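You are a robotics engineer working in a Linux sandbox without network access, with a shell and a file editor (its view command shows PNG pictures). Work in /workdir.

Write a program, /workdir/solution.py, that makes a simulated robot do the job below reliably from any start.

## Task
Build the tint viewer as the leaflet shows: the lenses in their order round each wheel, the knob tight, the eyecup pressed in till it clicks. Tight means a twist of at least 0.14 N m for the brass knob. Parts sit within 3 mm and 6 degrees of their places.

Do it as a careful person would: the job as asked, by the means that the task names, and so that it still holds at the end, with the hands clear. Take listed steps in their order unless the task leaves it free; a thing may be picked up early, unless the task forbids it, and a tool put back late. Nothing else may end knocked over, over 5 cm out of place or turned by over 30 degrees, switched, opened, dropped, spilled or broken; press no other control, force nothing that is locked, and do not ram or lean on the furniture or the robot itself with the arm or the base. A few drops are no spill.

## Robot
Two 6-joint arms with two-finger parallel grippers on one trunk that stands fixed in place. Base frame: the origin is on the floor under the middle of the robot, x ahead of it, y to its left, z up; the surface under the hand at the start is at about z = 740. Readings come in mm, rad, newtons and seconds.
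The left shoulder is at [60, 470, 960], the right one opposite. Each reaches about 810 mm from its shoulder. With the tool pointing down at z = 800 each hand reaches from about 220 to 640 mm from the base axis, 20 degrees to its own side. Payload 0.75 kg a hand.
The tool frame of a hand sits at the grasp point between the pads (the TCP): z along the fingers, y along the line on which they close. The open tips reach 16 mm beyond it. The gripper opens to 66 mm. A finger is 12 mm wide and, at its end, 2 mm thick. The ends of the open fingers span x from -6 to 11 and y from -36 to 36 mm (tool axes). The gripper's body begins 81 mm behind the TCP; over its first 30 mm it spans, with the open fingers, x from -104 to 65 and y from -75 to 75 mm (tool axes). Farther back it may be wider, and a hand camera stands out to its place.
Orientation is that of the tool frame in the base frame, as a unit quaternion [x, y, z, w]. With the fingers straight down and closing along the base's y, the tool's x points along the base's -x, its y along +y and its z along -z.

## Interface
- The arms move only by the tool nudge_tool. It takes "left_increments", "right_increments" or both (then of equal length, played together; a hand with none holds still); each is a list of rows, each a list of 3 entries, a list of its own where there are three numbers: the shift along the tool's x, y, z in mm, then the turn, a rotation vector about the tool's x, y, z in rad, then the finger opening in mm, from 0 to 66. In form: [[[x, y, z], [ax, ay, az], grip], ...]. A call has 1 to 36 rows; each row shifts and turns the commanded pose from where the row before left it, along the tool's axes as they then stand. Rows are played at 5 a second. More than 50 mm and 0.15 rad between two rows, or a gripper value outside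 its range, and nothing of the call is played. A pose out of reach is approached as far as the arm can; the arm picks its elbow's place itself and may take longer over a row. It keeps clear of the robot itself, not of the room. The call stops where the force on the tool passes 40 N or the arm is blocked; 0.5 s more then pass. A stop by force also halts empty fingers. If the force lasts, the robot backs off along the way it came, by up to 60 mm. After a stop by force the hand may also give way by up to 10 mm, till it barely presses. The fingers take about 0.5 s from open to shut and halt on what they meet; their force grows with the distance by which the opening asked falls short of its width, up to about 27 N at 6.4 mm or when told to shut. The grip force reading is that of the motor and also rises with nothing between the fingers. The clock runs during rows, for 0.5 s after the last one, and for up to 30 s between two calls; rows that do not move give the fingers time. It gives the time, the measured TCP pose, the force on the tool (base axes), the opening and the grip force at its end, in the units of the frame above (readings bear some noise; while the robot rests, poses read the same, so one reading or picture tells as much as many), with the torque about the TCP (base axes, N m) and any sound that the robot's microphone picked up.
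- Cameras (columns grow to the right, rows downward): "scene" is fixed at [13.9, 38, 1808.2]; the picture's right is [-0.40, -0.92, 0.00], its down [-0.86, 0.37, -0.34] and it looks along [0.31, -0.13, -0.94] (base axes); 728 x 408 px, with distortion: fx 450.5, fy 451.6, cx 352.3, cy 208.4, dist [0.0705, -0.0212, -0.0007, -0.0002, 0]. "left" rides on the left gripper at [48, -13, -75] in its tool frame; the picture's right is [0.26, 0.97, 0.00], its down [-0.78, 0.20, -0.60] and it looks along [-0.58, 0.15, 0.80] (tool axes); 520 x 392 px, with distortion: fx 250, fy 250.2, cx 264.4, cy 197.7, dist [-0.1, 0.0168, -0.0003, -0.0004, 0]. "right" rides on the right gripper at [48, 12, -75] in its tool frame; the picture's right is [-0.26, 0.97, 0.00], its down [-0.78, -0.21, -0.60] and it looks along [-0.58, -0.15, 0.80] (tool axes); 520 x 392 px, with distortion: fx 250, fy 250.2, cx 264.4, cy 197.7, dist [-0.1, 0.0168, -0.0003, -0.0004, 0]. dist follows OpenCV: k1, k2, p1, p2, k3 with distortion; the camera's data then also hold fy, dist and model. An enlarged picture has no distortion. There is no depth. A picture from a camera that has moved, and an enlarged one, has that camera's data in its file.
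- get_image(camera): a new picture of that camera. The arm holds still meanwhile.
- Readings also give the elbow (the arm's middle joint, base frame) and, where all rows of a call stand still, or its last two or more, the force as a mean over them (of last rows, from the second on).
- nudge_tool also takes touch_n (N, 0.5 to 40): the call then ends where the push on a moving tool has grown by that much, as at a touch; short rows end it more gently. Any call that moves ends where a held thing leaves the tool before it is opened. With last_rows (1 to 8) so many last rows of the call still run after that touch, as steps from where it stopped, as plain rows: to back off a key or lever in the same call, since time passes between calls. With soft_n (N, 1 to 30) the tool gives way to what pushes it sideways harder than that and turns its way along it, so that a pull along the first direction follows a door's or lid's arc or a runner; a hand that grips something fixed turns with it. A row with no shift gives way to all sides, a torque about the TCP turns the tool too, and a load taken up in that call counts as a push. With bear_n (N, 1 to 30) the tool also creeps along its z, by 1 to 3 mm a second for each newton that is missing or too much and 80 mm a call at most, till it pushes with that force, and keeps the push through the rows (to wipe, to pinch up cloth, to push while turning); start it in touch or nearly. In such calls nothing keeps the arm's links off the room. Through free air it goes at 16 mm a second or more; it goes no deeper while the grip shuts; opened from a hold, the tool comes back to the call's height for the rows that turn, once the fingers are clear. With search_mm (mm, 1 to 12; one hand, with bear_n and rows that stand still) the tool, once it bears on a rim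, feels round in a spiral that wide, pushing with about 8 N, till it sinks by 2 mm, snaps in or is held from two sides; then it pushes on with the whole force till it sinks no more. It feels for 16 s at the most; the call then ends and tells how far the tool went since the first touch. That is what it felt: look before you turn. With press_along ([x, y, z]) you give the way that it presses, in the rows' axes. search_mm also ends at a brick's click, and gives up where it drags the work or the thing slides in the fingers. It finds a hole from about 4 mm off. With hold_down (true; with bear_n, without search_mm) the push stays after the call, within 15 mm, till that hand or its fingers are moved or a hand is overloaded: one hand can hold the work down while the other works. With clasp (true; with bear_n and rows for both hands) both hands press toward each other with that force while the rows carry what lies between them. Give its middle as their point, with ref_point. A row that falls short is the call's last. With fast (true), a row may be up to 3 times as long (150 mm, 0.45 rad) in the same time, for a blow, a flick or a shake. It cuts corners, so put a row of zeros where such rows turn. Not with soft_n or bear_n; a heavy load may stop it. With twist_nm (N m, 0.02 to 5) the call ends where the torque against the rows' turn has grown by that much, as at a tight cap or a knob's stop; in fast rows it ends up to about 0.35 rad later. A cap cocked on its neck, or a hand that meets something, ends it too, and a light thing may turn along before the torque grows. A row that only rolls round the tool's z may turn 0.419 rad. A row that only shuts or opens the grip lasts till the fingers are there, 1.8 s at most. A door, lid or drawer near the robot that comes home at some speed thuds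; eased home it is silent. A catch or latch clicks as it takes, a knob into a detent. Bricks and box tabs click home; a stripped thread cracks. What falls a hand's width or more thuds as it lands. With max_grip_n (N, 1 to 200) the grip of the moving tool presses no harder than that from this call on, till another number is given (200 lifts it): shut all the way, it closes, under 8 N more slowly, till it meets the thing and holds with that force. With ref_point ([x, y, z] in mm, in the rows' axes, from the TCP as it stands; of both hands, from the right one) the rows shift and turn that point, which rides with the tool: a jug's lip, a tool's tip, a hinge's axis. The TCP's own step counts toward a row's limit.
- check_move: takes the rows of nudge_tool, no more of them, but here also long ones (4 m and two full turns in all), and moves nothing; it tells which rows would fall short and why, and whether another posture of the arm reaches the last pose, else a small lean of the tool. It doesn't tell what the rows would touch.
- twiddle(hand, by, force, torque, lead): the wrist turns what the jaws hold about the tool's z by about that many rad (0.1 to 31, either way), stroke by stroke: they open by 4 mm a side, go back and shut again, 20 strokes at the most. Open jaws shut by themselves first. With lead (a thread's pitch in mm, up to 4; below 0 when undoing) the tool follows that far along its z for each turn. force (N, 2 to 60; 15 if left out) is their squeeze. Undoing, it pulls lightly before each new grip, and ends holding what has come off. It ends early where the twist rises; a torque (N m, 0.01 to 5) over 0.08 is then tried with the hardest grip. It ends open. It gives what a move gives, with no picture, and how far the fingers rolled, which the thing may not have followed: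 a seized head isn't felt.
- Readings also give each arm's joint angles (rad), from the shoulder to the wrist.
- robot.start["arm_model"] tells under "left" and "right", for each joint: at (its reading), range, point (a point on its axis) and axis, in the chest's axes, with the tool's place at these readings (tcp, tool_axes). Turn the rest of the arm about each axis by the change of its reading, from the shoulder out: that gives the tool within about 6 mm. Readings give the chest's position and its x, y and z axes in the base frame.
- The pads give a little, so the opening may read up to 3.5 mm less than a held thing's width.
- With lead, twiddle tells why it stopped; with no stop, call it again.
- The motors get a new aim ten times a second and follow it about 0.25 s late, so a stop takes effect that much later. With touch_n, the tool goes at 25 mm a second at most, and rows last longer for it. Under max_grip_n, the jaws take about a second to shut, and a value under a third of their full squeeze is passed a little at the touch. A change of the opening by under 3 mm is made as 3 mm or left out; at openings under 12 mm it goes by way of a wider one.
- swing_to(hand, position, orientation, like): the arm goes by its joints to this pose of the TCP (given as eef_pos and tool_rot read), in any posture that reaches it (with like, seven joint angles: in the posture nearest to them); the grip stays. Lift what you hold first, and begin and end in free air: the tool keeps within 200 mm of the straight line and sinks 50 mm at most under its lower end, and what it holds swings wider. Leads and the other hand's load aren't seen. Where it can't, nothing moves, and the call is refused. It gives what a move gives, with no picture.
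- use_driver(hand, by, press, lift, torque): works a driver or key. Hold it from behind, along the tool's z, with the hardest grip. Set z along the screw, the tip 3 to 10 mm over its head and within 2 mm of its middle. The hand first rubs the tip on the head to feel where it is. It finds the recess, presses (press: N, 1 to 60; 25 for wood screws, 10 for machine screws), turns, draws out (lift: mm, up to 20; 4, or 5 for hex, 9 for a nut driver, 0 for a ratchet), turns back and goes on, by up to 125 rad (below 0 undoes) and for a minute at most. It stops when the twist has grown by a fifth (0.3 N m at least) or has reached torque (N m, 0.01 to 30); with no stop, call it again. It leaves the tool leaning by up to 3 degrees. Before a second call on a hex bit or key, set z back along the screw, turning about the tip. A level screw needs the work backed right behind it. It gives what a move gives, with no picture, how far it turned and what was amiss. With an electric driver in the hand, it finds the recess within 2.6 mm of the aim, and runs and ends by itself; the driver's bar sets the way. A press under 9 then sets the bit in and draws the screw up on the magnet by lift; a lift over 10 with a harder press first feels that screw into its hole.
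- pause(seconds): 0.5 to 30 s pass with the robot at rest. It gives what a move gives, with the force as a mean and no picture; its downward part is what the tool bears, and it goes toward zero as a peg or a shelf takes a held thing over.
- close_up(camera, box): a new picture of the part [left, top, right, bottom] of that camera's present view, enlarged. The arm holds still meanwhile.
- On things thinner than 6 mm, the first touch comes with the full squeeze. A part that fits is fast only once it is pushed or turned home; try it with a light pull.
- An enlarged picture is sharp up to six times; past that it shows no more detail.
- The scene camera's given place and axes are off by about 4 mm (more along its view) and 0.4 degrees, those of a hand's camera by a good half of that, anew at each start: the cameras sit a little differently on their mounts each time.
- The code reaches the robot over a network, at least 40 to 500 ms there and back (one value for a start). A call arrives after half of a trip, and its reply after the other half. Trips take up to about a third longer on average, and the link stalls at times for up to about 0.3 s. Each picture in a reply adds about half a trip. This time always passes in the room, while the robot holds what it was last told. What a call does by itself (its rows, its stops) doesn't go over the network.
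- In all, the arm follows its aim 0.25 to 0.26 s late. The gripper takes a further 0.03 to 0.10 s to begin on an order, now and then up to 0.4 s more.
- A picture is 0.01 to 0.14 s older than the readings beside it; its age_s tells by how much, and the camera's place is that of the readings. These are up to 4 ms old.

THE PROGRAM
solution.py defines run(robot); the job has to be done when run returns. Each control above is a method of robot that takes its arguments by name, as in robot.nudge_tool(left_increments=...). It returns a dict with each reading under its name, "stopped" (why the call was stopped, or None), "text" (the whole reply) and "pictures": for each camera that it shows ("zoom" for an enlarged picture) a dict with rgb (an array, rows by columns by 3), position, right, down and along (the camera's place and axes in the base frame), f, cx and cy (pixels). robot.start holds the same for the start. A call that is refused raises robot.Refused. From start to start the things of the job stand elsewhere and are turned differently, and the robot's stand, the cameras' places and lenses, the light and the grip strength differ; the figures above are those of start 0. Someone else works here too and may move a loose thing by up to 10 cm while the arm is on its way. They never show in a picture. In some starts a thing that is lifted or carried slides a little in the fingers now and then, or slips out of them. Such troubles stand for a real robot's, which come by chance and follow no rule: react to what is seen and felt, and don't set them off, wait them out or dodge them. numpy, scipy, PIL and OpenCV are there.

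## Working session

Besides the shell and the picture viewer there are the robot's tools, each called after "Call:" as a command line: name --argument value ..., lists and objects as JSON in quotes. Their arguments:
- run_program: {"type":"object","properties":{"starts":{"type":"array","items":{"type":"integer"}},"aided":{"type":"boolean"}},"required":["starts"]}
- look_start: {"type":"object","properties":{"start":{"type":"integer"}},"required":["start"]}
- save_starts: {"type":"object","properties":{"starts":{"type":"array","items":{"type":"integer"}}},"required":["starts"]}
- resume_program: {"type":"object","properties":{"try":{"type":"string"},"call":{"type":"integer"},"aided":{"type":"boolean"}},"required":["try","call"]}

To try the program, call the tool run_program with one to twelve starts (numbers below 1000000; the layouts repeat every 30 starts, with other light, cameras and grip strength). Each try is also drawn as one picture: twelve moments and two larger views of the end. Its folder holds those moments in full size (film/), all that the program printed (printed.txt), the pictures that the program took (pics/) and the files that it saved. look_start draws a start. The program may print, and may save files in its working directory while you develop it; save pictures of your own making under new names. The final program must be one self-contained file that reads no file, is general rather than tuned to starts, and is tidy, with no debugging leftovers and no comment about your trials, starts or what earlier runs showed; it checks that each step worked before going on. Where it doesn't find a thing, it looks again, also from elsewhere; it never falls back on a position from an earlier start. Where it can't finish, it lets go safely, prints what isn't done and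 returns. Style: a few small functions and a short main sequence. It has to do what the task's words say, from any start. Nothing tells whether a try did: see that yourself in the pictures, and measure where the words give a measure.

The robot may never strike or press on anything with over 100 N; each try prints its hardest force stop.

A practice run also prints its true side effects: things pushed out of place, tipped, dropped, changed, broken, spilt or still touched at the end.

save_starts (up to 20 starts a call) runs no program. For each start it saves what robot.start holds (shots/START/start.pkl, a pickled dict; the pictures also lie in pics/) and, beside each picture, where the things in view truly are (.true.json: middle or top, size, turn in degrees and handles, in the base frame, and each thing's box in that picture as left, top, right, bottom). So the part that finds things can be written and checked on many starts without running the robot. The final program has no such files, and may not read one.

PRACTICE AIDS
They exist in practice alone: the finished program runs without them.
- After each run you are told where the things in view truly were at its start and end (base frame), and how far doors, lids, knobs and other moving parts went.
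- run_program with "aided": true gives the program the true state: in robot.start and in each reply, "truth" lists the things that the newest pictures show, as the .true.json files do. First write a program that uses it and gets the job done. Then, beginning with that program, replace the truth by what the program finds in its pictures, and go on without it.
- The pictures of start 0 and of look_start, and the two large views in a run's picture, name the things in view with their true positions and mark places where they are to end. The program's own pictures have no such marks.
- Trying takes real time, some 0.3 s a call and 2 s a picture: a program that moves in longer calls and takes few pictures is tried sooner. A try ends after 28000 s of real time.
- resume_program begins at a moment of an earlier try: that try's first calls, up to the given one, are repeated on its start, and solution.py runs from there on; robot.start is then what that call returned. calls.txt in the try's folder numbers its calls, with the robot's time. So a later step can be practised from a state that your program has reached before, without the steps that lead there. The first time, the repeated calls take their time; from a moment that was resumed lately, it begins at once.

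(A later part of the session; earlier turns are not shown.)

Call:
run_program --starts '[150,152,153,155,157,159,161,163,164,166,168,169]'

```text
start 150: the program ran to its end; ended at 1426 s after 847 calls; force stops 1, the hardest at 40 N; side effects: none; picture: runs/043_start150/film.png
truly, at the start (base frame, mm): tint viewer base middle [463.0, -158.0, 787.0], turned -91.0 degrees; white spacer middle [289.0, 34.0, 755.0], turned -90.0 degrees; white spacer middle [359.0, 34.0, 755.0], turned -90.0 degrees; white spacer middle [289.0, -294.0, 755.0], turned -90.0 degrees; lens wheel middle [483.0, 180.0, 754.0], turned -90.0 degrees; red tint lens middle [357.0, -424.0, 752.0], turned -90.0 degrees; orange tint lens middle [271.0, 295.0, 747.0], turned -6.0 degrees; yellow tint lens middle [287.0, -356.0, 752.0], turned -90.0 degrees; green tint lens middle [357.0, 96.0, 752.0], turned -90.0 degrees; brown tint lens middle [287.0, 164.0, 752.0], turned -90.0 degrees; grey tint lens middle [413.0, -291.0, 752.0], turned -158.0 degrees; lens wheel middle [483.0, -440.0, 754.0], turned -90.0 degrees; blue tint lens middle [357.0, 232.0, 752.0], turned -90.0 degrees; teal tint lens middle [269.0, -549.0, 749.0], turned 11.0 degrees; cream tint lens middle [357.0, 164.0, 752.0], turned -90.0 degrees; pink tint lens middle [356.0, -497.0, 752.0], turned -91.0 degrees
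truly, at the end (base frame, mm): tint viewer base middle [301.0, -100.0, 787.0], turned -102.0 degrees; white spacer middle [282.0, -95.0, 760.0], turned -100.0 degrees; white spacer middle [281.0, -95.0, 786.0], turned -90.0 degrees; lens wheel middle [282.0, -95.0, 773.0], turned -102.0 degrees; orange tint lens middle [245.0, -136.0, 771.0], turned -108.0 degrees; yellow tint lens middle [299.0, -147.0, 771.0], turned -14.0 degrees; green tint lens middle [335.0, -107.0, 771.0], turned 4.0 degrees; brown tint lens middle [318.0, -55.0, 771.0], turned -146.0 degrees; grey tint lens middle [265.0, -44.0, 771.0], turned -95.0 degrees; lens wheel middle [282.0, -95.0, 799.0], turned -42.0 degrees; blue tint lens middle [229.0, -84.0, 797.0], turned -44.0 degrees; teal tint lens middle [246.0, -135.0, 797.0], turned 163.0 degrees; cream tint lens middle [298.0, -147.0, 797.0], turned -77.0 degrees; pink tint lens middle [334.0, -106.0, 797.0], turned -13.0 degrees; purple tint lens middle [318.0, -55.0, 797.0], turned -26.0 degrees; black tint lens middle [265.0, -44.0, 797.0], turned -103.0 degrees
[195] spacer: the right arm stopped: stopped in row 1 (right hand): the force on the tool passed its limit at 40 N (the readings are from after the stop); the commanded pose is now the measured one
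[843] The tint viewer is built.
[847] real 1856 s, cpu 165 s

start 152: the program ran to its end; ended at 1363 s after 773 calls; force stops 0; side effects: none; picture: runs/043_start152/film.png
truly, at the start (base frame, mm): tint viewer base middle [506.0, 0.0, 787.0], turned -84.0 degrees; white spacer middle [341.0, 176.0, 755.0], turned -89.0 degrees; white spacer middle [411.0, 178.0, 755.0], turned -89.0 degrees; white spacer middle [339.0, -144.0, 755.0], turned -90.0 degrees; lens wheel middle [533.0, 326.0, 754.0], turned -89.0 degrees; red tint lens middle [467.0, -171.0, 752.0], turned -10.0 degrees; orange tint lens middle [314.0, 380.0, 752.0], turned 148.0 degrees; yellow tint lens middle [396.0, -405.0, 747.0], turned 70.0 degrees; green tint lens middle [409.0, 239.0, 752.0], turned -89.0 degrees; brown tint lens middle [337.0, 306.0, 752.0], turned -89.0 degrees; grey tint lens middle [407.0, -342.0, 752.0], turned -90.0 degrees; lens wheel middle [533.0, -290.0, 754.0], turned -90.0 degrees; blue tint lens middle [393.0, 384.0, 752.0], turned -123.0 degrees; teal tint lens middle [316.0, -400.0, 749.0], turned 63.0 degrees; cream tint lens middle [407.0, 307.0, 752.0], turned -89.0 degrees; pink tint lens middle [407.0, -206.0, 752.0], turned -90.0 degrees
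truly, at the end (base frame, mm): tint viewer base middle [361.0, 27.0, 787.0], turned -90.0 degrees; white spacer middle [341.0, 27.0, 760.0], turned -106.0 degrees; white spacer middle [341.0, 27.0, 786.0], turned -121.0 degrees; white spacer middle [341.0, 27.0, 812.0], turned -78.0 degrees; lens wheel middle [341.0, 27.0, 773.0], turned -150.0 degrees; red tint lens middle [287.0, 27.0, 771.0], turned -28.0 degrees; orange tint lens middle [314.0, -20.0, 771.0], turned 73.0 degrees; yellow tint lens middle [368.0, -19.0, 771.0], turned 82.0 degrees; green tint lens middle [395.0, 28.0, 771.0], turned -88.0 degrees; brown tint lens middle [367.0, 74.0, 771.0], turned -161.0 degrees; grey tint lens middle [314.0, 74.0, 771.0], turned -64.0 degrees; lens wheel middle [341.0, 27.0, 799.0], turned -29.0 degrees; blue tint lens middle [287.0, 26.0, 797.0], turned -50.0 degrees; teal tint lens middle [314.0, -20.0, 797.0], turned 139.0 degrees; cream tint lens middle [368.0, -19.0, 797.0], turned -163.0 degrees; pink tint lens middle [395.0, 28.0, 797.0], turned -104.0 degrees
[769] The tint viewer is built.
[773] real 1711 s, cpu 120 s

start 153: the program ran to its end; ended at 1243 s after 760 calls; force stops 0; side effects: none; picture: runs/043_start153/film.png
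truly, at the start (base frame, mm): tint viewer base middle [520.0, -66.0, 787.0], turned -84.0 degrees; white spacer middle [339.0, 84.0, 755.0], turned -90.0 degrees; white spacer middle [409.0, 84.0, 755.0], turned -90.0 degrees; white spacer middle [339.0, -244.0, 755.0], turned -90.0 degrees; lens wheel middle [533.0, 230.0, 754.0], turned -90.0 degrees; red tint lens middle [407.0, -374.0, 752.0], turned -90.0 degrees; orange tint lens middle [337.0, 282.0, 752.0], turned -90.0 degrees; yellow tint lens middle [337.0, -306.0, 752.0], turned -90.0 degrees; green tint lens middle [407.0, 146.0, 752.0], turned -90.0 degrees; brown tint lens middle [337.0, 214.0, 752.0], turned -90.0 degrees; grey tint lens middle [399.0, -452.0, 752.0], turned 118.0 degrees; lens wheel middle [533.0, -390.0, 754.0], turned -90.0 degrees; blue tint lens middle [407.0, 282.0, 752.0], turned -90.0 degrees; teal tint lens middle [337.0, -442.0, 752.0], turned -90.0 degrees; cream tint lens middle [407.0, 214.0, 752.0], turned -90.0 degrees; pink tint lens middle [407.0, -306.0, 752.0], turned -90.0 degrees
truly, at the end (base frame, mm): tint viewer base middle [356.0, -51.0, 787.0], turned -87.0 degrees; white spacer middle [337.0, -52.0, 760.0], turned -88.0 degrees; white spacer middle [336.0, -52.0, 786.0], turned -106.0 degrees; white spacer middle [337.0, -52.0, 812.0], turned -72.0 degrees; lens wheel middle [337.0, -52.0, 773.0], turned -147.0 degrees; orange tint lens middle [312.0, -100.0, 771.0], turned -73.0 degrees; yellow tint lens middle [366.0, -97.0, 771.0], turned -14.0 degrees; green tint lens middle [391.0, -49.0, 771.0], turned -71.0 degrees; brown tint lens middle [361.0, -4.0, 771.0], turned -147.0 degrees; grey tint lens middle [307.0, -7.0, 771.0], turned -178.0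 degrees; lens wheel middle [336.0, -52.0, 799.0], turned -28.0 degrees; blue tint lens middle [283.0, -54.0, 797.0], turned -178.0 degrees; teal tint lens middle [310.0, -100.0, 797.0], turned -73.0 degrees; cream tint lens middle [365.0, -99.0, 797.0], turned -58.0 degrees; pink tint lens middle [390.0, -51.0, 797.0], turned -89.0 degrees; purple tint lens middle [362.0, -5.0, 797.0], turned -28.0 degrees
[756] The tint viewer is built.
[760] real 1627 s, cpu 122 s

start 155: the program ran to its end; ended at 1399 s after 822 calls; force stops 0; side effects: none; picture: runs/043_start155/film.png
truly, at the start (base frame, mm): tint viewer base middle [474.0, -2.0, 787.0], turned -94.0 degrees; white spacer middle [339.0, 178.0, 755.0], turned -90.0 degrees; white spacer middle [409.0, 178.0, 755.0], turned -90.0 degrees; white spacer middle [339.0, -144.0, 755.0], turned -90.0 degrees; lens wheel middle [532.0, 325.0, 754.0], turned -90.0 degrees; red tint lens middle [407.0, -274.0, 752.0], turned -90.0 degrees; orange tint lens middle [336.0, 376.0, 752.0], turned -90.0 degrees; yellow tint lens middle [316.0, -205.0, 752.0], turned -150.0 degrees; green tint lens middle [407.0, 240.0, 752.0], turned -90.0 degrees; brown tint lens middle [336.0, 308.0, 752.0], turned -90.0 degrees; grey tint lens middle [407.0, -342.0, 752.0], turned -90.0 degrees; lens wheel middle [533.0, -290.0, 754.0], turned -90.0 degrees; blue tint lens middle [406.0, 376.0, 752.0], turned -90.0 degrees; teal tint lens middle [396.0, -404.0, 747.0], turned -54.0 degrees; cream tint lens middle [406.0, 308.0, 752.0], turned -90.0 degrees; pink tint lens middle [390.0, -212.0, 752.0], turned -142.0 degrees
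truly, at the end (base frame, mm): tint viewer base middle [351.0, 23.0, 787.0], turned -94.0 degrees; white spacer middle [331.0, 24.0, 760.0], turned -94.0 degrees; white spacer middle [331.0, 24.0, 812.0], turned -110.0 degrees; lens wheel middle [331.0, 24.0, 773.0], turned -155.0 degrees; orange tint lens middle [300.0, -20.0, 771.0], turned -170.0 degrees; yellow tint lens middle [354.0, -24.0, 771.0], turned -50.0 degrees; green tint lens middle [384.0, 20.0, 771.0], turned -94.0 degrees; brown tint lens middle [361.0, 69.0, 771.0], turned -170.0 degrees; lens wheel middle [331.0, 24.0, 799.0], turned -33.0 degrees; blue tint lens middle [277.0, 27.0, 797.0], turned -108.0 degrees; teal tint lens middle [301.0, -22.0, 797.0], turned -58.0 degrees; cream tint lens middle [356.0, -24.0, 797.0], turned -122.0 degrees; black tint lens middle [306.0, 72.0, 797.0], turned -108.0 degrees; blue bridge plate middle [378.0, 21.0, 819.0], turned -94.0 degrees; black eyecup middle [385.0, 21.0, 831.0], turned 168.0 degrees; bridge tray middle [459.0, 277.0, 747.0], turned -90.0 degrees
[202] wheel: it is not where it was
[818] The tint viewer is built.
[822] real 1749 s, cpu 180 s

start 157: the program ran to its end; ended at 1338 s after 769 calls; force stops 0; side effects: none; picture: runs/043_start157/film.png
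truly, at the start (base frame, mm): tint viewer base middle [520.0, -74.0, 787.0], turned -103.0 degrees; white spacer middle [339.0, 84.0, 755.0], turned -90.0 degrees; white spacer middle [409.0, 84.0, 755.0], turned -90.0 degrees; white spacer middle [339.0, -244.0, 755.0], turned -90.0 degrees; lens wheel middle [533.0, 230.0, 754.0], turned -90.0 degrees; red tint lens middle [407.0, -374.0, 752.0], turned -90.0 degrees; orange tint lens middle [317.0, 299.0, 752.0], turned -152.0 degrees; yellow tint lens middle [337.0, -306.0, 752.0], turned -90.0 degrees; green tint lens middle [407.0, 146.0, 752.0], turned -90.0 degrees; brown tint lens middle [337.0, 214.0, 752.0], turned -90.0 degrees; grey tint lens middle [407.0, -442.0, 752.0], turned -90.0 degrees; lens wheel middle [533.0, -390.0, 754.0], turned -90.0 degrees; blue tint lens middle [407.0, 282.0, 752.0], turned -90.0 degrees; teal tint lens middle [333.0, -455.0, 752.0], turned 53.0 degrees; cream tint lens middle [407.0, 214.0, 752.0], turned -90.0 degrees; pink tint lens middle [407.0, -306.0, 752.0], turned -90.0 degrees
truly, at the end (base frame, mm): tint viewer base middle [365.0, -61.0, 787.0], turned -108.0 degrees; white spacer middle [346.0, -55.0, 760.0], turned -93.0 degrees; white spacer middle [346.0, -55.0, 786.0], turned -110.0 degrees; lens wheel middle [346.0, -55.0, 773.0], turned -108.0 degrees; orange tint lens middle [306.0, -91.0, 771.0], turned 97.0 degrees; yellow tint lens middle [357.0, -107.0, 771.0], turned -34.0 degrees; green tint lens middle [398.0, -72.0, 771.0], turned -122.0 degrees; brown tint lens middle [387.0, -19.0, 771.0], turned 27.0 degrees; grey tint lens middle [336.0, -2.0, 771.0], turned 45.0 degrees; lens wheel middle [346.0, -55.0, 799.0], turned -48.0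 degrees; blue tint lens middle [295.0, -39.0, 797.0], turned -51.0 degrees; teal tint lens middle [306.0, -92.0, 797.0], turned -148.0 degrees; cream tint lens middle [358.0, -108.0, 797.0], turned 161.0 degrees; pink tint lens middle [397.0, -72.0, 797.0], turned -109.0 degrees; purple tint lens middle [386.0, -20.0, 797.0], turned -63.0 degrees; black tint lens middle [335.0, -3.0, 797.0], turned -107.0 degrees
[765] The tint viewer is built.
[769] real 1777 s, cpu 125 s

start 159: the program ran to its end; ended at 1433 s after 896 calls; force stops 0; side effects: none; picture: runs/043_start159/film.png
truly, at the start (base frame, mm): tint viewer base middle [388.0, 70.0, 787.0], turned -93.0 degrees; white spacer middle [289.0, 234.0, 755.0], turned -90.0 degrees; white spacer middle [359.0, 234.0, 755.0], turned -90.0 degrees; white spacer middle [289.0, -94.0, 755.0], turned -90.0 degrees; lens wheel middle [483.0, 380.0, 754.0], turned -90.0 degrees; red tint lens middle [357.0, -224.0, 752.0], turned -90.0 degrees; orange tint lens middle [274.0, 494.0, 747.0], turned 168.0 degrees; yellow tint lens middle [287.0, -156.0, 752.0], turned -90.0 degrees; green tint lens middle [357.0, 296.0, 752.0], turned -90.0 degrees; brown tint lens middle [284.0, 388.0, 752.0], turned -156.0 degrees; grey tint lens middle [357.0, -292.0, 752.0], turned -90.0 degrees; lens wheel middle [483.0, -240.0, 754.0], turned -90.0 degrees; blue tint lens middle [357.0, 432.0, 752.0], turned -90.0 degrees; teal tint lens middle [287.0, -292.0, 752.0], turned -90.0 degrees; cream tint lens middle [357.0, 364.0, 752.0], turned -90.0 degrees; pink tint lens middle [357.0, -156.0, 752.0], turned -90.0 degrees
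truly, at the end (base frame, mm): tint viewer base middle [304.0, 42.0, 787.0], turned -87.0 degrees; white spacer middle [284.0, 41.0, 812.0], turned -123.0 degrees; lens wheel middle [284.0, 41.0, 799.0], turned -147.0 degrees; orange tint lens middle [261.0, -8.0, 771.0], turned 99.0 degrees; green tint lens middle [337.0, 46.0, 771.0], turned -86.0 degrees; brown tint lens middle [306.0, 90.0, 771.0], turned 120.0 degrees; grey tint lens middle [253.0, 85.0, 771.0], turned 151.0 degrees; lens wheel middle [284.0, 41.0, 773.0], turned -25.0 degrees; blue tint lens middle [230.0, 38.0, 797.0], turned -102.0 degrees; teal tint lens middle [259.0, -7.0, 797.0], turned -72.0 degrees; cream tint lens middle [313.0, -4.0, 797.0], turned -132.0 degrees; pink tint lens middle [338.0, 45.0, 797.0], turned -102.0 degrees; purple tint lens middle [308.0, 89.0, 797.0], turned 34.0 degrees; black tint lens middle [254.0, 87.0, 797.0], turned -118.0 degrees; blue bridge plate middle [331.0, 44.0, 819.0], turned -86.0 degrees; brass knob middle [284.0, 41.0, 831.0], turned -157.0 degrees
[330] orange lens: the left arm stopped: stopped in row 23 (left hand): the held thing left the tool; the commanded pose is now the measured one
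[892] The tint viewer is built.
[896] real 1910 s, cpu 184 s

start 161: the program ran to its end; ended at 1493 s after 790 calls; force stops 0; side effects: none; picture: runs/043_start161/film.png
truly, at the start (base frame, mm): tint viewer base middle [501.0, 3.0, 787.0], turned -97.0 degrees; white spacer middle [339.0, 184.0, 755.0], turned -90.0 degrees; white spacer middle [409.0, 184.0, 755.0], turned -90.0 degrees; white spacer middle [339.0, -144.0, 755.0], turned -90.0 degrees; lens wheel middle [533.0, 330.0, 754.0], turned -90.0 degrees; red tint lens middle [407.0, -274.0, 752.0], turned -90.0 degrees; orange tint lens middle [337.0, 382.0, 752.0], turned -90.0 degrees; yellow tint lens middle [337.0, -206.0, 752.0], turned -90.0 degrees; green tint lens middle [407.0, 246.0, 752.0], turned -90.0 degrees; brown tint lens middle [383.0, 444.0, 747.0], turned -14.0 degrees; grey tint lens middle [407.0, -342.0, 752.0], turned -90.0 degrees; lens wheel middle [533.0, -290.0, 754.0], turned -90.0 degrees; blue tint lens middle [407.0, 382.0, 752.0], turned -90.0 degrees; teal tint lens middle [337.0, -342.0, 752.0], turned -90.0 degrees; cream tint lens middle [407.0, 314.0, 752.0], turned -90.0 degrees; pink tint lens middle [407.0, -206.0, 752.0], turned -90.0 degrees
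truly, at the end (base frame, mm): tint viewer base middle [355.0, 31.0, 787.0], turned -96.0 degrees; white spacer middle [335.0, 33.0, 760.0], turned -96.0 degrees; white spacer middle [335.0, 33.0, 786.0], turned -119.0 degrees; lens wheel middle [335.0, 33.0, 773.0], turned -157.0 degrees; orange tint lens middle [303.0, -10.0, 771.0], turned -129.0 degrees; yellow tint lens middle [356.0, -17.0, 771.0], turned -39.0 degrees; green tint lens middle [389.0, 27.0, 771.0], turned -96.0 degrees; brown tint lens middle [367.0, 77.0, 771.0], turned -52.0 degrees; grey tint lens middle [313.0, 83.0, 771.0], turned 82.0 degrees; lens wheel middle [335.0, 34.0, 799.0], turned -35.0 degrees; blue tint lens middle [282.0, 38.0, 797.0], turned -38.0 degrees; teal tint lens middle [304.0, -10.0, 797.0], turned -98.0 degrees; cream tint lens middle [358.0, -16.0, 797.0], turned -142.0 degrees; pink tint lens middle [389.0, 28.0, 797.0], turned -97.0 degrees; purple tint lens middle [366.0, 77.0, 797.0], turned 39.0 degrees; black tint lens middle [313.0, 82.0, 797.0], turned -113.0 degrees
[786] The tint viewer is built.
[790] real 1986 s, cpu 133 s

start 163: the program ran to its end; ended at 1224 s after 777 calls; force stops 0; side effects: none; picture: runs/043_start163/film.png
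truly, at the start (base frame, mm): tint viewer base middle [500.0, 23.0, 787.0], turned -84.0 degrees; white spacer middle [339.0, 184.0, 755.0], turned -90.0 degrees; white spacer middle [409.0, 184.0, 755.0], turned -90.0 degrees; white spacer middle [339.0, -144.0, 755.0], turned -90.0 degrees; lens wheel middle [533.0, 330.0, 754.0], turned -90.0 degrees; red tint lens middle [407.0, -274.0, 752.0], turned -90.0 degrees; orange tint lens middle [337.0, 382.0, 752.0], turned -90.0 degrees; yellow tint lens middle [316.0, -206.0, 752.0], turned 4.0 degrees; green tint lens middle [413.0, 256.0, 752.0], turned 173.0 degrees; brown tint lens middle [337.0, 314.0, 752.0], turned -90.0 degrees; grey tint lens middle [401.0, -328.0, 752.0], turned -2.0 degrees; lens wheel middle [533.0, -290.0, 754.0], turned -90.0 degrees; blue tint lens middle [407.0, 382.0, 752.0], turned -90.0 degrees; teal tint lens middle [337.0, -342.0, 752.0], turned -90.0 degrees; cream tint lens middle [407.0, 314.0, 752.0], turned -90.0 degrees; pink tint lens middle [378.0, -202.0, 752.0], turned 92.0 degrees
truly, at the end (base frame, mm): tint viewer base middle [356.0, 18.0, 787.0], turned -89.0 degrees; white spacer middle [336.0, 18.0, 786.0], turned -108.0 degrees; white spacer middle [336.0, 18.0, 812.0], turned -112.0 degrees; white spacer middle [336.0, 18.0, 760.0], turned -88.0 degrees; lens wheel middle [336.0, 17.0, 799.0], turned -149.0 degrees; orange tint lens middle [309.0, -30.0, 771.0], turned -104.0 degrees; yellow tint lens middle [363.0, -30.0, 771.0], turned 93.0 degrees; green tint lens middle [390.0, 18.0, 771.0], turned 178.0 degrees; brown tint lens middle [362.0, 64.0, 771.0], turned -163.0 degrees; lens wheel middle [336.0, 17.0, 773.0], turned -30.0 degrees;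 blue tint lens middle [282.0, 17.0, 797.0], turned -31.0 degrees; teal tint lens middle [310.0, -30.0, 797.0], turned -32.0 degrees; cream tint lens middle [363.0, -29.0, 797.0], turned -163.0 degrees; pink tint lens middle [390.0, 18.0, 797.0], turned 95.0 degrees; purple tint lens middle [362.0, 65.0, 797.0], turned 76.0 degrees; black tint lens middle [308.0, 64.0, 797.0], turned -169.0 degrees
[773] The tint viewer is built.
[777] real 1662 s, cpu 128 s

start 164: the program ran to its end; ended at 1125 s after 721 calls; force stops 0; side effects: none; picture: runs/043_start164/film.png
truly, at the start (base frame, mm): tint viewer base middle [477.0, -37.0, 787.0], turned -79.0 degrees; white spacer middle [279.0, 153.0, 755.0], turned -96.0 degrees; white spacer middle [349.0, 146.0, 755.0], turned -96.0 degrees; white spacer middle [289.0, -196.0, 755.0], turned -91.0 degrees; lens wheel middle [487.0, 280.0, 754.0], turned -96.0 degrees; red tint lens middle [355.0, -327.0, 752.0], turned -91.0 degrees; orange tint lens middle [276.0, 366.0, 752.0], turned -144.0 degrees; yellow tint lens middle [286.0, -258.0, 752.0], turned -91.0 degrees; green tint lens middle [353.0, 208.0, 752.0], turned -96.0 degrees; brown tint lens middle [298.0, 274.0, 752.0], turned -110.0 degrees; grey tint lens middle [355.0, -395.0, 752.0], turned -91.0 degrees; lens wheel middle [481.0, -344.0, 754.0], turned -91.0 degrees; blue tint lens middle [366.0, 344.0, 752.0], turned -96.0 degrees; teal tint lens middle [285.0, -394.0, 752.0], turned -91.0 degrees; cream tint lens middle [360.0, 276.0, 752.0], turned -96.0 degrees; pink tint lens middle [356.0, -259.0, 752.0], turned -91.0 degrees
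truly, at the end (base frame, mm): tint viewer base middle [347.0, -19.0, 787.0], turned -84.0 degrees; white spacer middle [327.0, -21.0, 760.0], turned -105.0 degrees; lens wheel middle [327.0, -21.0, 773.0], turned -145.0 degrees; orange tint lens middle [305.0, -70.0, 771.0], turned -64.0 degrees; yellow tint lens middle [358.0, -64.0, 771.0], turned -26.0 degrees; green tint lens middle [381.0, -16.0, 771.0], turned -74.0 degrees; brown tint lens middle [350.0, 28.0, 771.0], turned -179.0 degrees; grey tint lens middle [296.0, 24.0, 771.0], turned -11.0 degrees; lens wheel middle [327.0, -21.0, 799.0], turned -23.0 degrees; blue tint lens middle [273.0, -27.0, 797.0], turned -15.0 degrees; teal tint lens middle [306.0, -71.0, 797.0], turned -85.0 degrees; cream tint lens middle [359.0, -64.0, 797.0], turned 167.0 degrees; pink tint lens middle [381.0, -14.0, 797.0], turned -85.0 degrees; purple tint lens middle [349.0, 29.0, 797.0], turned -38.0 degrees; black tint lens middle [295.0, 22.0, 797.0], turned -104.0 degrees; blue bridge plate middle [374.0, -16.0, 819.0], turned -84.0 degrees
[717] The tint viewer is built.
[721] real 1464 s, cpu 106 s

start 166: the program ran to its end; ended at 1254 s after 773 calls; force stops 0; side effects: none; picture: runs/043_start166/film.png
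truly, at the start (base frame, mm): tint viewer base middle [518.0, 38.0, 787.0], turned -89.0 degrees; white spacer middle [389.0, 184.0, 755.0], turned -90.0 degrees; white spacer middle [459.0, 184.0, 755.0], turned -90.0 degrees; white spacer middle [389.0, -144.0, 755.0], turned -90.0 degrees; lens wheel middle [583.0, 330.0, 754.0], turned -90.0 degrees; red tint lens middle [457.0, -274.0, 752.0], turned -90.0 degrees; orange tint lens middle [377.0, 344.0, 752.0], turned -102.0 degrees; yellow tint lens middle [387.0, -206.0, 752.0], turned -90.0 degrees; green tint lens middle [457.0, 246.0, 752.0], turned -90.0 degrees; brown tint lens middle [408.0, 444.0, 747.0], turned 143.0 degrees; grey tint lens middle [457.0, -342.0, 752.0], turned -90.0 degrees; lens wheel middle [583.0, -290.0, 754.0], turned -90.0 degrees; blue tint lens middle [457.0, 382.0, 752.0], turned -90.0 degrees; teal tint lens middle [387.0, -342.0, 752.0], turned -90.0 degrees; cream tint lens middle [442.0, 313.0, 752.0], turned -179.0 degrees; pink tint lens middle [457.0, -206.0, 752.0], turned -90.0 degrees
truly, at the end (base frame, mm): tint viewer base middle [412.0, 46.0, 787.0], turned -92.0 degrees; white spacer middle [392.0, 47.0, 760.0], turned -92.0 degrees; white spacer middle [392.0, 47.0, 786.0], turned -118.0 degrees; white spacer middle [392.0, 47.0, 812.0], turned -86.0 degrees; lens wheel middle [392.0, 47.0, 773.0], turned -153.0 degrees; red tint lens middle [338.0, 51.0, 771.0], turned -109.0 degrees; orange tint lens middle [362.0, 2.0, 771.0], turned 179.0 degrees; yellow tint lens middle [416.0, -1.0, 771.0], turned -33.0 degrees; green tint lens middle [446.0, 44.0, 771.0], turned -94.0 degrees; brown tint lens middle [422.0, 92.0, 771.0], turned 126.0 degrees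; grey tint lens middle [368.0, 96.0, 771.0], turned -35.0 degrees; lens wheel middle [392.0, 47.0, 799.0], turned -32.0 degrees; blue tint lens middle [338.0, 49.0, 797.0], turned -32.0 degrees; teal tint lens middle [363.0, 2.0, 797.0], turned -49.0 degrees; cream tint lens middle [417.0, -1.0, 797.0], turned 133.0 degrees; pink tint lens middle [446.0, 45.0, 797.0], turned -154.0 degrees
[769] The tint viewer is built.
[773] real 1701 s, cpu 133 s

start 168: the program ran to its end; ended at 1714 s after 918 calls; force stops 0; side effects: none; picture: runs/043_start168/film.png
truly, at the start (base frame, mm): tint viewer base middle [501.0, -114.0, 787.0], turned -83.0 degrees; white spacer middle [389.0, 34.0, 755.0], turned -90.0 degrees; white spacer middle [459.0, 34.0, 755.0], turned -90.0 degrees; white spacer middle [389.0, -294.0, 755.0], turned -90.0 degrees; lens wheel middle [583.0, 180.0, 754.0], turned -90.0 degrees; red tint lens middle [457.0, -424.0, 752.0], turned -90.0 degrees; orange tint lens middle [387.0, 232.0, 752.0], turned -90.0 degrees; yellow tint lens middle [387.0, -356.0, 752.0], turned -90.0 degrees; green tint lens middle [457.0, 96.0, 752.0], turned -90.0 degrees; brown tint lens middle [387.0, 164.0, 752.0], turned -90.0 degrees; lens wheel middle [583.0, -440.0, 754.0], turned -90.0 degrees; blue tint lens middle [457.0, 232.0, 752.0], turned -90.0 degrees; teal tint lens middle [455.0, -552.0, 747.0], turned 175.0 degrees; cream tint lens middle [457.0, 164.0, 752.0], turned -90.0 degrees; pink tint lens middle [447.0, -300.0, 752.0], turned 75.0 degrees; purple tint lens middle [387.0, -450.0, 752.0], turned 48.0 degrees
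truly, at the end (base frame, mm): tint viewer base middle [410.0, -103.0, 787.0], turned -87.0 degrees; white spacer middle [391.0, -104.0, 760.0], turned -102.0 degrees; white spacer middle [390.0, -104.0, 786.0], turned -72.0 degrees; white spacer middle [391.0, -104.0, 812.0], turned -72.0 degrees; lens wheel middle [391.0, -104.0, 773.0], turned -87.0 degrees; orange tint lens middle [366.0, -152.0, 771.0], turned 12.0 degrees; yellow tint lens middle [421.0, -149.0, 771.0], turned 5.0 degrees; green tint lens middle [445.0, -101.0, 771.0], turned -151.0 degrees; brown tint lens middle [415.0, -56.0, 771.0], turned -58.0 degrees; grey tint lens middle [361.0, -59.0, 771.0], turned 80.0 degrees; lens wheel middle [390.0, -104.0, 799.0], turned -25.0 degrees; blue tint lens middle [337.0, -109.0, 797.0], turned -85.0 degrees; teal tint lens middle [367.0, -153.0, 797.0], turned -14.0 degrees; cream tint lens middle [421.0, -149.0, 797.0], turned -42.0 degrees; pink tint lens middle [444.0, -100.0, 797.0], turned 78.0 degrees; purple tint lens middle [414.0, -56.0, 797.0], turned 127.0 degrees
[624] cream lens: it is not where it was
[914] The tint viewer is built.
[918] real 2025 s, cpu 179 s

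start 169: the program ran to its end; ended at 1402 s after 860 calls; force stops 0; side effects: none; picture: runs/043_start169/film.png
truly, at the start (base frame, mm): tint viewer base middle [550.0, -20.0, 787.0], turned -86.0 degrees; white spacer middle [389.0, 134.0, 755.0], turned -90.0 degrees; white spacer middle [459.0, 134.0, 755.0], turned -90.0 degrees; white spacer middle [386.0, -195.0, 755.0], turned -88.0 degrees; lens wheel middle [583.0, 280.0, 754.0], turned -90.0 degrees; red tint lens middle [459.0, -322.0, 752.0], turned -88.0 degrees; orange tint lens middle [387.0, 332.0, 752.0], turned -90.0 degrees; yellow tint lens middle [386.0, -257.0, 752.0], turned -88.0 degrees; green tint lens middle [457.0, 196.0, 752.0], turned -90.0 degrees; brown tint lens middle [369.0, 266.0, 752.0], turned 20.0 degrees; grey tint lens middle [461.0, -390.0, 752.0], turned -88.0 degrees; lens wheel middle [585.0, -333.0, 754.0], turned -88.0 degrees; blue tint lens middle [457.0, 332.0, 752.0], turned -90.0 degrees; teal tint lens middle [371.0, -408.0, 752.0], turned -136.0 degrees; cream tint lens middle [449.0, 257.0, 752.0], turned 128.0 degrees; pink tint lens middle [456.0, -254.0, 752.0], turned -88.0 degrees
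truly, at the end (base frame, mm): tint viewer base middle [400.0, -60.0, 787.0], turned -83.0 degrees; white spacer middle [380.0, -62.0, 786.0], turned -131.0 degrees; white spacer middle [380.0, -62.0, 812.0], turned -102.0 degrees; lens wheel middle [381.0, -62.0, 799.0], turned -144.0 degrees; red tint lens middle [326.0, -67.0, 771.0], turned -81.0 degrees; orange tint lens middle [359.0, -111.0, 771.0], turned -70.0 degrees; yellow tint lens middle [412.0, -106.0, 771.0], turned -24.0 degrees; green tint lens middle [434.0, -57.0, 771.0], turned -1.0 degrees; brown tint lens middle [403.0, -13.0, 771.0], turned 116.0 degrees; grey tint lens middle [349.0, -18.0, 771.0], turned 85.0 degrees; lens wheel middle [380.0, -62.0, 773.0], turned -24.0 degrees; blue tint lens middle [327.0, -68.0, 797.0], turned -146.0 degrees; teal tint lens middle [359.0, -111.0, 797.0], turned -147.0 degrees; cream tint lens middle [413.0, -105.0, 797.0], turned 166.0 degrees; pink tint lens middle [434.0, -56.0, 797.0], turned -81.0 degrees; purple tint lens middle [402.0, -13.0, 797.0], turned -34.0 degrees
[342] yellow lens: it is not where it was
[856] The tint viewer is built.
[860] real 2099 s, cpu 203 s
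```

```bash
cd /workdir; grep -n -B22 -A22 "STOP" runs/043_start150/dbg.txt | cut -c1-260 | head -70
```

```text
62-[125 229s] work_place [-165.   60.] [ 452.31 -155.07  754.37] -0.8
63-[127 232s]   work [-0.4 -0.1  0.8] [ 0.  0. -0.] post -0.0 wheel -0.9 [0.91]
64-[133 240s]   settle 0 [-0.1  0.  -0.2] [-0.   0.  -0.1]
65-[134 240s]   work [0.1 0.  0.1] [ 0.  0. -0.] post -0.0 wheel -0.9 [0.78]
66-[135 242s]   grip 0 gap 9.7 [-0.6 -0.3 -1. ] [-0.1  0.2  0.1]
67-[150 262s]   settle 0 [ 1.7 -0.4 -0.4] [-0.1  0.1 -0.1]
68-[152 265s]   grip 19 gap 19.7 [ 0.2 -0.1  0. ] [-0.  -0.   0.1]
69-[156 270s]   work [ 2.5  2.7 -0.6] [  0.    0.  -11.8] post -11.8 wheel -12.6 [0.79]
70-[160 279s] adjust 1.1 max 3.9
71-[162 283s] adjust 3.1 max 3.7
72-[166 292s] adjust 1.5 max 3.7
73-[168 296s] adjust 1.6 max 3.7
74-[168 296s] == checkpoint step 4 spacer
75-[168 296s] route right lean 0.0 facing 60 48 from [296.  36. 750.] to [290. -93. 756.] 
76-[170 300s]   sight SPACER [-0.3  0.3  2.4] [ 0. -0. -0.] 0.88
77-[175 307s]   settle 0 [-0.3  0.3 -1.9] [-0.2  0.1 -0. ]
78-[176 307s]   sight SPACER [ 0.1  0.2 -1. ] [ 0. -0. -0.] 0.86
79-[177 309s]   grip 0 gap 24.6 [ 0.1  0.1 -0.1] [0.  0.  0.1]
80-[180 314s]   hold True [-0.7 -0.2  0.6] [ 0.  -0.1  0. ] 0.93 gap 24.6
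81-[181 314s]   work [-0.   0.1 -0.2] [ 0.   0.  -0.1] post -0.1 wheel -12.5 [1.0]
82-[183 318s]   settle 1 [-1.1  0.5 -0.3] [-0.1 -0.1  0.3]
83-[194 337s]   lower 82>81.8(1.3) 82>81.7(1.2) 76>78.1(1.1) 70>69.5(0.6) 64>67.6(0.9) W64>63.0(1.1) 58>57.1(0.8) 52>51.6(0.7) 40>40.5(0.7) 28>28.1(0.7) 16>15.0(0.7) 4>3.5(0.7) -2>1.0(0.7) | [-0.6 -0.3  1. ] [-0.1  0.1 -0.1]
84:[195 338s]   STOP nudge_tool stopped in row 1 (right hand): the force on the tool passed its limit at 40 N (the readings are from after the stop); the commanded pose is now the measured one
85-[195 338s]   TEXT stops so far: 1, the hardest at 40 N ['stops so far', 'stopped in row 1 (right hand)']
86-[195 338s]   TEXT stopped in row 1 (right hand): the force on the tool passed its limit at 40 N (the readings are from after the stop); the commanded pose is now the measured one ['stops so far', 'stopped in row 1 (right hand)']
87-[195 338s] !! spacer: the right arm stopped: stopped in row 1 (right hand): the force on the tool passed its limit at 40 N (the readings are from after the stop); the commanded pose is now the measured one
88-[196 339s]   TEXT stops so far: 1, the hardest at 40 N ['stops so far']
89-[197 340s]   TEXT stops so far: 1, the hardest at 40 N ['stops so far']
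90-[198 341s]   TEXT stops so far: 1, the hardest at 40 N ['stops so far']
91-[199 343s]   TEXT stops so far: 1, the hardest at 40 N ['stops so far']
92-[200 344s]   TEXT stops so far: 1, the hardest at 40 N ['stops so far']
93-[201 345s]   TEXT stops so far: 1, the hardest at 40 N ['stops so far']
94-[202 347s]   TEXT stops so far: 1, the hardest at 40 N ['stops so far']
95-[203 347s] inspect SPACER [290. -93. 756.] 0.91 + [290. -93. 761.] tilt 2.9
96-[203 347s] == checkpoint step 5 squaring up
97-[204 354s]   TEXT stops so far: 1, the hardest at 40 N ['stops so far']
98-[205 356s]   TEXT stops so far: 1, the hardest at 40 N ['stops so far']
99-[206 356s] tray [-0.8  0.5  0. ] [0.  0.  2.3] 0.75
100-[207 361s]   TEXT stops so far: 1, the hardest at 40 N ['stops so far']
101-[208 363s]   TEXT stops so far: 1, the hardest at 40 N ['stops so far']
102-[209 363s] tray [-0.6  0.6  0. ] [ 0.   0.  -2.3] 0.69
103-[210 367s]   TEXT stops so far: 1, the hardest at 40 N ['stops so far']
104-[211 367s]   work [ 0.2  0.4 -0.2] [0. 0. 0.] post 0.0 wheel -12.5 [0.79]
105-[211 367s] == checkpoint step 6 wheel
106-[211 367s] route left lean 0.21 facing -44 -58 from [488. 183. 745.] to [290. -93. 764.] 
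--
556-[559 939s]   TEXT stops so far: 1, the hardest at 40 N ['stops so far']
557-[559 939s]   settle 1 [ 0.3  0.7 -0.8] [ 0.1 -0.1 -0.1]
558-[560 939s]   sight LENS [-0.1 -0.3 -0.6] [-0.   0.2  0. ] 0.96
559-[561 941s]   TEXT stops so far: 1, the hardest at 40 N ['stops so far']
560-[561 941s]   grip 0 gap 38.3 [-0.  -0.2 -0. ] [-0.1 -0.1 -0.1]
561-[562 943s]   TEXT stops so far: 1, the hardest at 40 N ['stops so far']
562-[563 950s]   TEXT stops so far: 1, the hardest at 40 N ['stops so far']
563-[564 953s]   TEXT stops so far: 1, the hardest at 40 N ['stops so far']
564-[565 953s]   hold True [0.1 0.7 0.5] [ 0.1 -0.1 -0. ] 0.85 gap 38.3
565-[566 953s]   work [ 0.2  0.1 -0.3] [0.  0.  0.9] post -0.3 wheel 3.6 [0.65, 0.57]
566-[567 956s]   TEXT stops so far: 1, the hardest at 40 N ['stops so far']
567-[568 957s]   TEXT stops so far: 1, the hardest at 40 N ['stops so far']
568-[568 957s]   settle 1 [ 0.3 -0.2  0.5] [ 0.1 -0.1 -0.2]
569-[569 958s]   TEXT stops so far: 1, the hardest at 40 N ['stops so far']
570-[570 960s]   TEXT stops so far: 1, the hardest at 40 N ['stops so far']
571-[570 960s]   lower 9>11.2(1.0) 9>9.5(0.4) 3>4.1(1.0) -2>-0.4(0.2) | [-0.1 -0.2 -0.4] [-0.  -0.1  0.1]
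572-[571 961s]   TEXT stops so far: 1, the hardest at 40 N ['stops so far']
573-[571 961s]   grip 49 gap 49.4 [ 0.   0.3 -0.4] [ 0.1 -0.   0. ]
574-[572 963s]   TEXT stops so far: 1, the hardest at 40 N ['stops so far']
575-[573 964s]   TEXT stops so far: 1, the hardest at 40 N ['stops so far']
576-[574 964s]   sight LENS [ 0.8 -0.   0.4] [ 0. -0. -0.] 0.95
577-[574 964s] == checkpoint step 21 cream lens
578:[574 964s] route left lean 0.0 facing -45 -60 from [362. 167. 746.] to [316. 105. 745.] STOPOVER
579-[575 971s]   TEXT stops so far: 1, the hardest at 40 N ['stops so far']
```

```bash
cd /workdir && python3 dev/stats.py 043 2>&1 | cut -c1-220 | head -70; cat dev/load.py | head -40
```

```text
-lean bridge 13 med 0.21 0.6@168/736 0.6@168/755 0.6@169/693 0.4@150/683 0.3@153/596 0.3@157/620
-lean eyecup 13 med 0.07 0.4@166/735 0.21@152/732 0.14@155/765 0.14@161/751 0.14@163/737 0.07@159/838
-lean knob 12 med 0.0 0.21@166/646 0.07@152/647 0.0@150/709 0.0@153/619 0.0@155/670 0.0@157/645
-lean lens 152 med 0.0 0.6@168/237 0.6@168/344 0.5@166/466 0.5@168/614 0.5@168/664 0.5@169/230
-lean spacer 37 med 0.0 0.4@168/385 0.21@166/571 0.21@169/398 0.21@169/628 0.14@153/166 0.14@153/361
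-lean wheel 26 med 0.0 0.5@168/207 0.3@166/420 0.21@150/211 0.21@169/468 0.14@153/202 0.14@157/207
-left bridge 13 med 0.1 1.3@150/705 1.1@157/641 1.0@168/751 0.9@152/643 0.4@166/642 0.1@161/658
-left eyecup 13 med 0.2 2.6@152/752 2.4@153/720 2.3@155/784 1.7@166/753 0.0@153/740 0.1@157/749
-left knob 12 med 0.1 2.2@153/636 0.3@152/666 0.3@155/688 0.3@157/662 0.1@163/666 0.1@161/680
-left lens 149 med 0.6 2.4@155/525 1.6@150/610 1.5@159/635 0.9@166/274 0.8@157/522 0.7@150/589
-left spacer 37 med 0.9 61.3@152/200 61.0@161/195 36.2@155/403 35.0@166/392 9.2@164/564 8.8@155/612
-left wheel 25 med 0.9 1.9@157/232 1.9@164/221 1.5@153/228 1.5@159/228 1.5@166/214 1.4@150/236
-settle 668 med 0.7 3.8@166/133 3.2@157/272 2.8@169/333 2.7@155/143 2.6@163/523 2.5@161/156
-slid 249 med 0.7 3.9@159/519 3.8@150/381 3.6@169/244 3.5@159/217 3.3@152/224 2.8@152/747
-wriggles bridge 13 med 0 2@150/705 2@159/751 2@169/715 1@152/643 1@157/641 1@161/658
-wriggles eyecup 13 med 0 2@169/825 0@150/809 0@152/752 0@153/720 0@153/740 0@155/784
-wriggles knob 12 med 0 1@166/665 1@169/738 0@150/726 0@152/666 0@153/636 0@155/688
-wriggles lens 149 med 0 2@150/546 2@169/580 1@155/357 1@157/502 1@161/273 1@161/509
-wriggles spacer 37 med 0 3@166/178 2@152/200 2@152/594 2@155/188 2@157/196 2@161/609
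-wriggles wheel 25 med 0 2@161/232 1@153/228 1@157/232 1@163/225 1@166/214 1@168/233
hold bridge 13 med 0.83 0.74@163/638 0.75@164/589 0.77@159/743 0.81@152/636 0.81@169/706 0.82@153/609
hold eyecup 13 med 0.9 0.82@163/752 0.84@166/749 0.84@169/819 0.86@161/764 0.9@155/779 0.9@157/745
hold knob 12 med 0.88 0.74@161/676 0.79@163/662 0.81@169/733 0.86@150/722 0.86@152/661 0.86@168/793
hold lens 149 med 0.9 0.74@161/357 0.76@166/356 0.78@150/253 0.78@161/550 0.78@166/313 0.79@161/462
hold spacer 37 med 0.94 0.76@153/374 0.78@163/175 0.86@157/378 0.87@153/179 0.88@161/384 0.88@164/364
hold wheel 25 med 0.84 0.61@161/435 0.66@163/213 0.69@169/215 0.71@153/216 0.75@159/217 0.76@166/433
sight BRIDGE 39 med 0.88 0.74@153/599 0.77@159/755 0.77@164/599 0.78@152/647 0.79@153/619 0.79@166/646
sight EYECUP 39 med 0.92 0.76@161/760 0.82@169/815 0.84@161/754 0.86@161/773 0.86@166/745 0.86@168/875
sight KNOB 144 med 0.87 0.74@161/672 0.76@163/658 0.77@169/784 0.78@159/820 0.79@157/654 0.81@166/656
sight LENS 694 med 0.93 0.11@168/624 0.19@169/342 0.61@150/431 0.61@159/472 0.62@159/505 0.65@159/884
sight SPACER 110 med 0.92 0.78@157/200 0.82@155/192 0.83@153/169 0.83@155/164 0.85@153/364 0.85@155/594
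sight WHEEL 73 med 0.88 0.15@155/202 0.52@163/229 0.53@169/230 0.65@153/232 0.67@166/446 0.71@161/448
under 400 med 0.71 0.0@159/520 0.0@163/285 0.0@164/401 0.04@153/425 0.08@163/429 0.12@168/563
work 495 med 0.69 0.22@163/214 0.23@159/218 0.23@169/216 0.24@150/226 0.26@155/233 0.27@164/210
import pickle,numpy as np,sys,cv2,glob
sys.path.insert(0,'/workdir/dev')
exec(''.join(open(f).read() for f in sorted(glob.glob('/workdir/src/*.py'))))
np.set_printoptions(suppress=True,precision=2,linewidth=200)
def rundir(run): return sorted(glob.glob(f'/workdir/runs/*{run}') or glob.glob(f'/workdir/runs/*{run}*'))[-1]
def log(run): return pickle.load(open(rundir(run)+'/log.pkl','rb'))
def views(run): return [e for e in log(run) if e['kind']=='view']
def view(e): return View(dict(e['pic'],rgb=cv2.imdecode(e['pic']['jpg'],1)) if 'jpg' in e['pic'] else e['pic'],e['pose'],e['blockers'])
class Fake:
    def __init__(s,start): s.start=start
def state(run,n=None):
    d=rundir(run);f=sorted(glob.glob(d+'/ck_*.pkl'),key=lambda f:int(f.split('ck_')[1][:-4]))[0] if n is None else f'{d}/ck_{n}.pkl'
    class U(pickle.Unpickler):
        def persistent_load(s,i): return None if i=='SPY' else globals()[i[1:]]
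    st=U(open(f,'rb')).load()
    for p in st[0].parts: p.fallen=getattr(p,'fallen',False)
    if not hasattr(st[0],'blocked'): st[0].blocked=[];st[0].lost=[]
    return st
def before(run,n):
    return state(run,max(k for k in (int(f.split('ck_')[1][:-4]) for f in glob.glob(rundir(run)+'/ck_*.pkl')) if k<=n))[0]
def aimed(v,b,z):
    a=min(b.arms,key=lambda a:norm(a.shoulder-v.eye));d=v.pose[:3,:3]@moved(inv(a.camera),TIP);return v.eye+d*(z-v.eye[2])/d[2]
```

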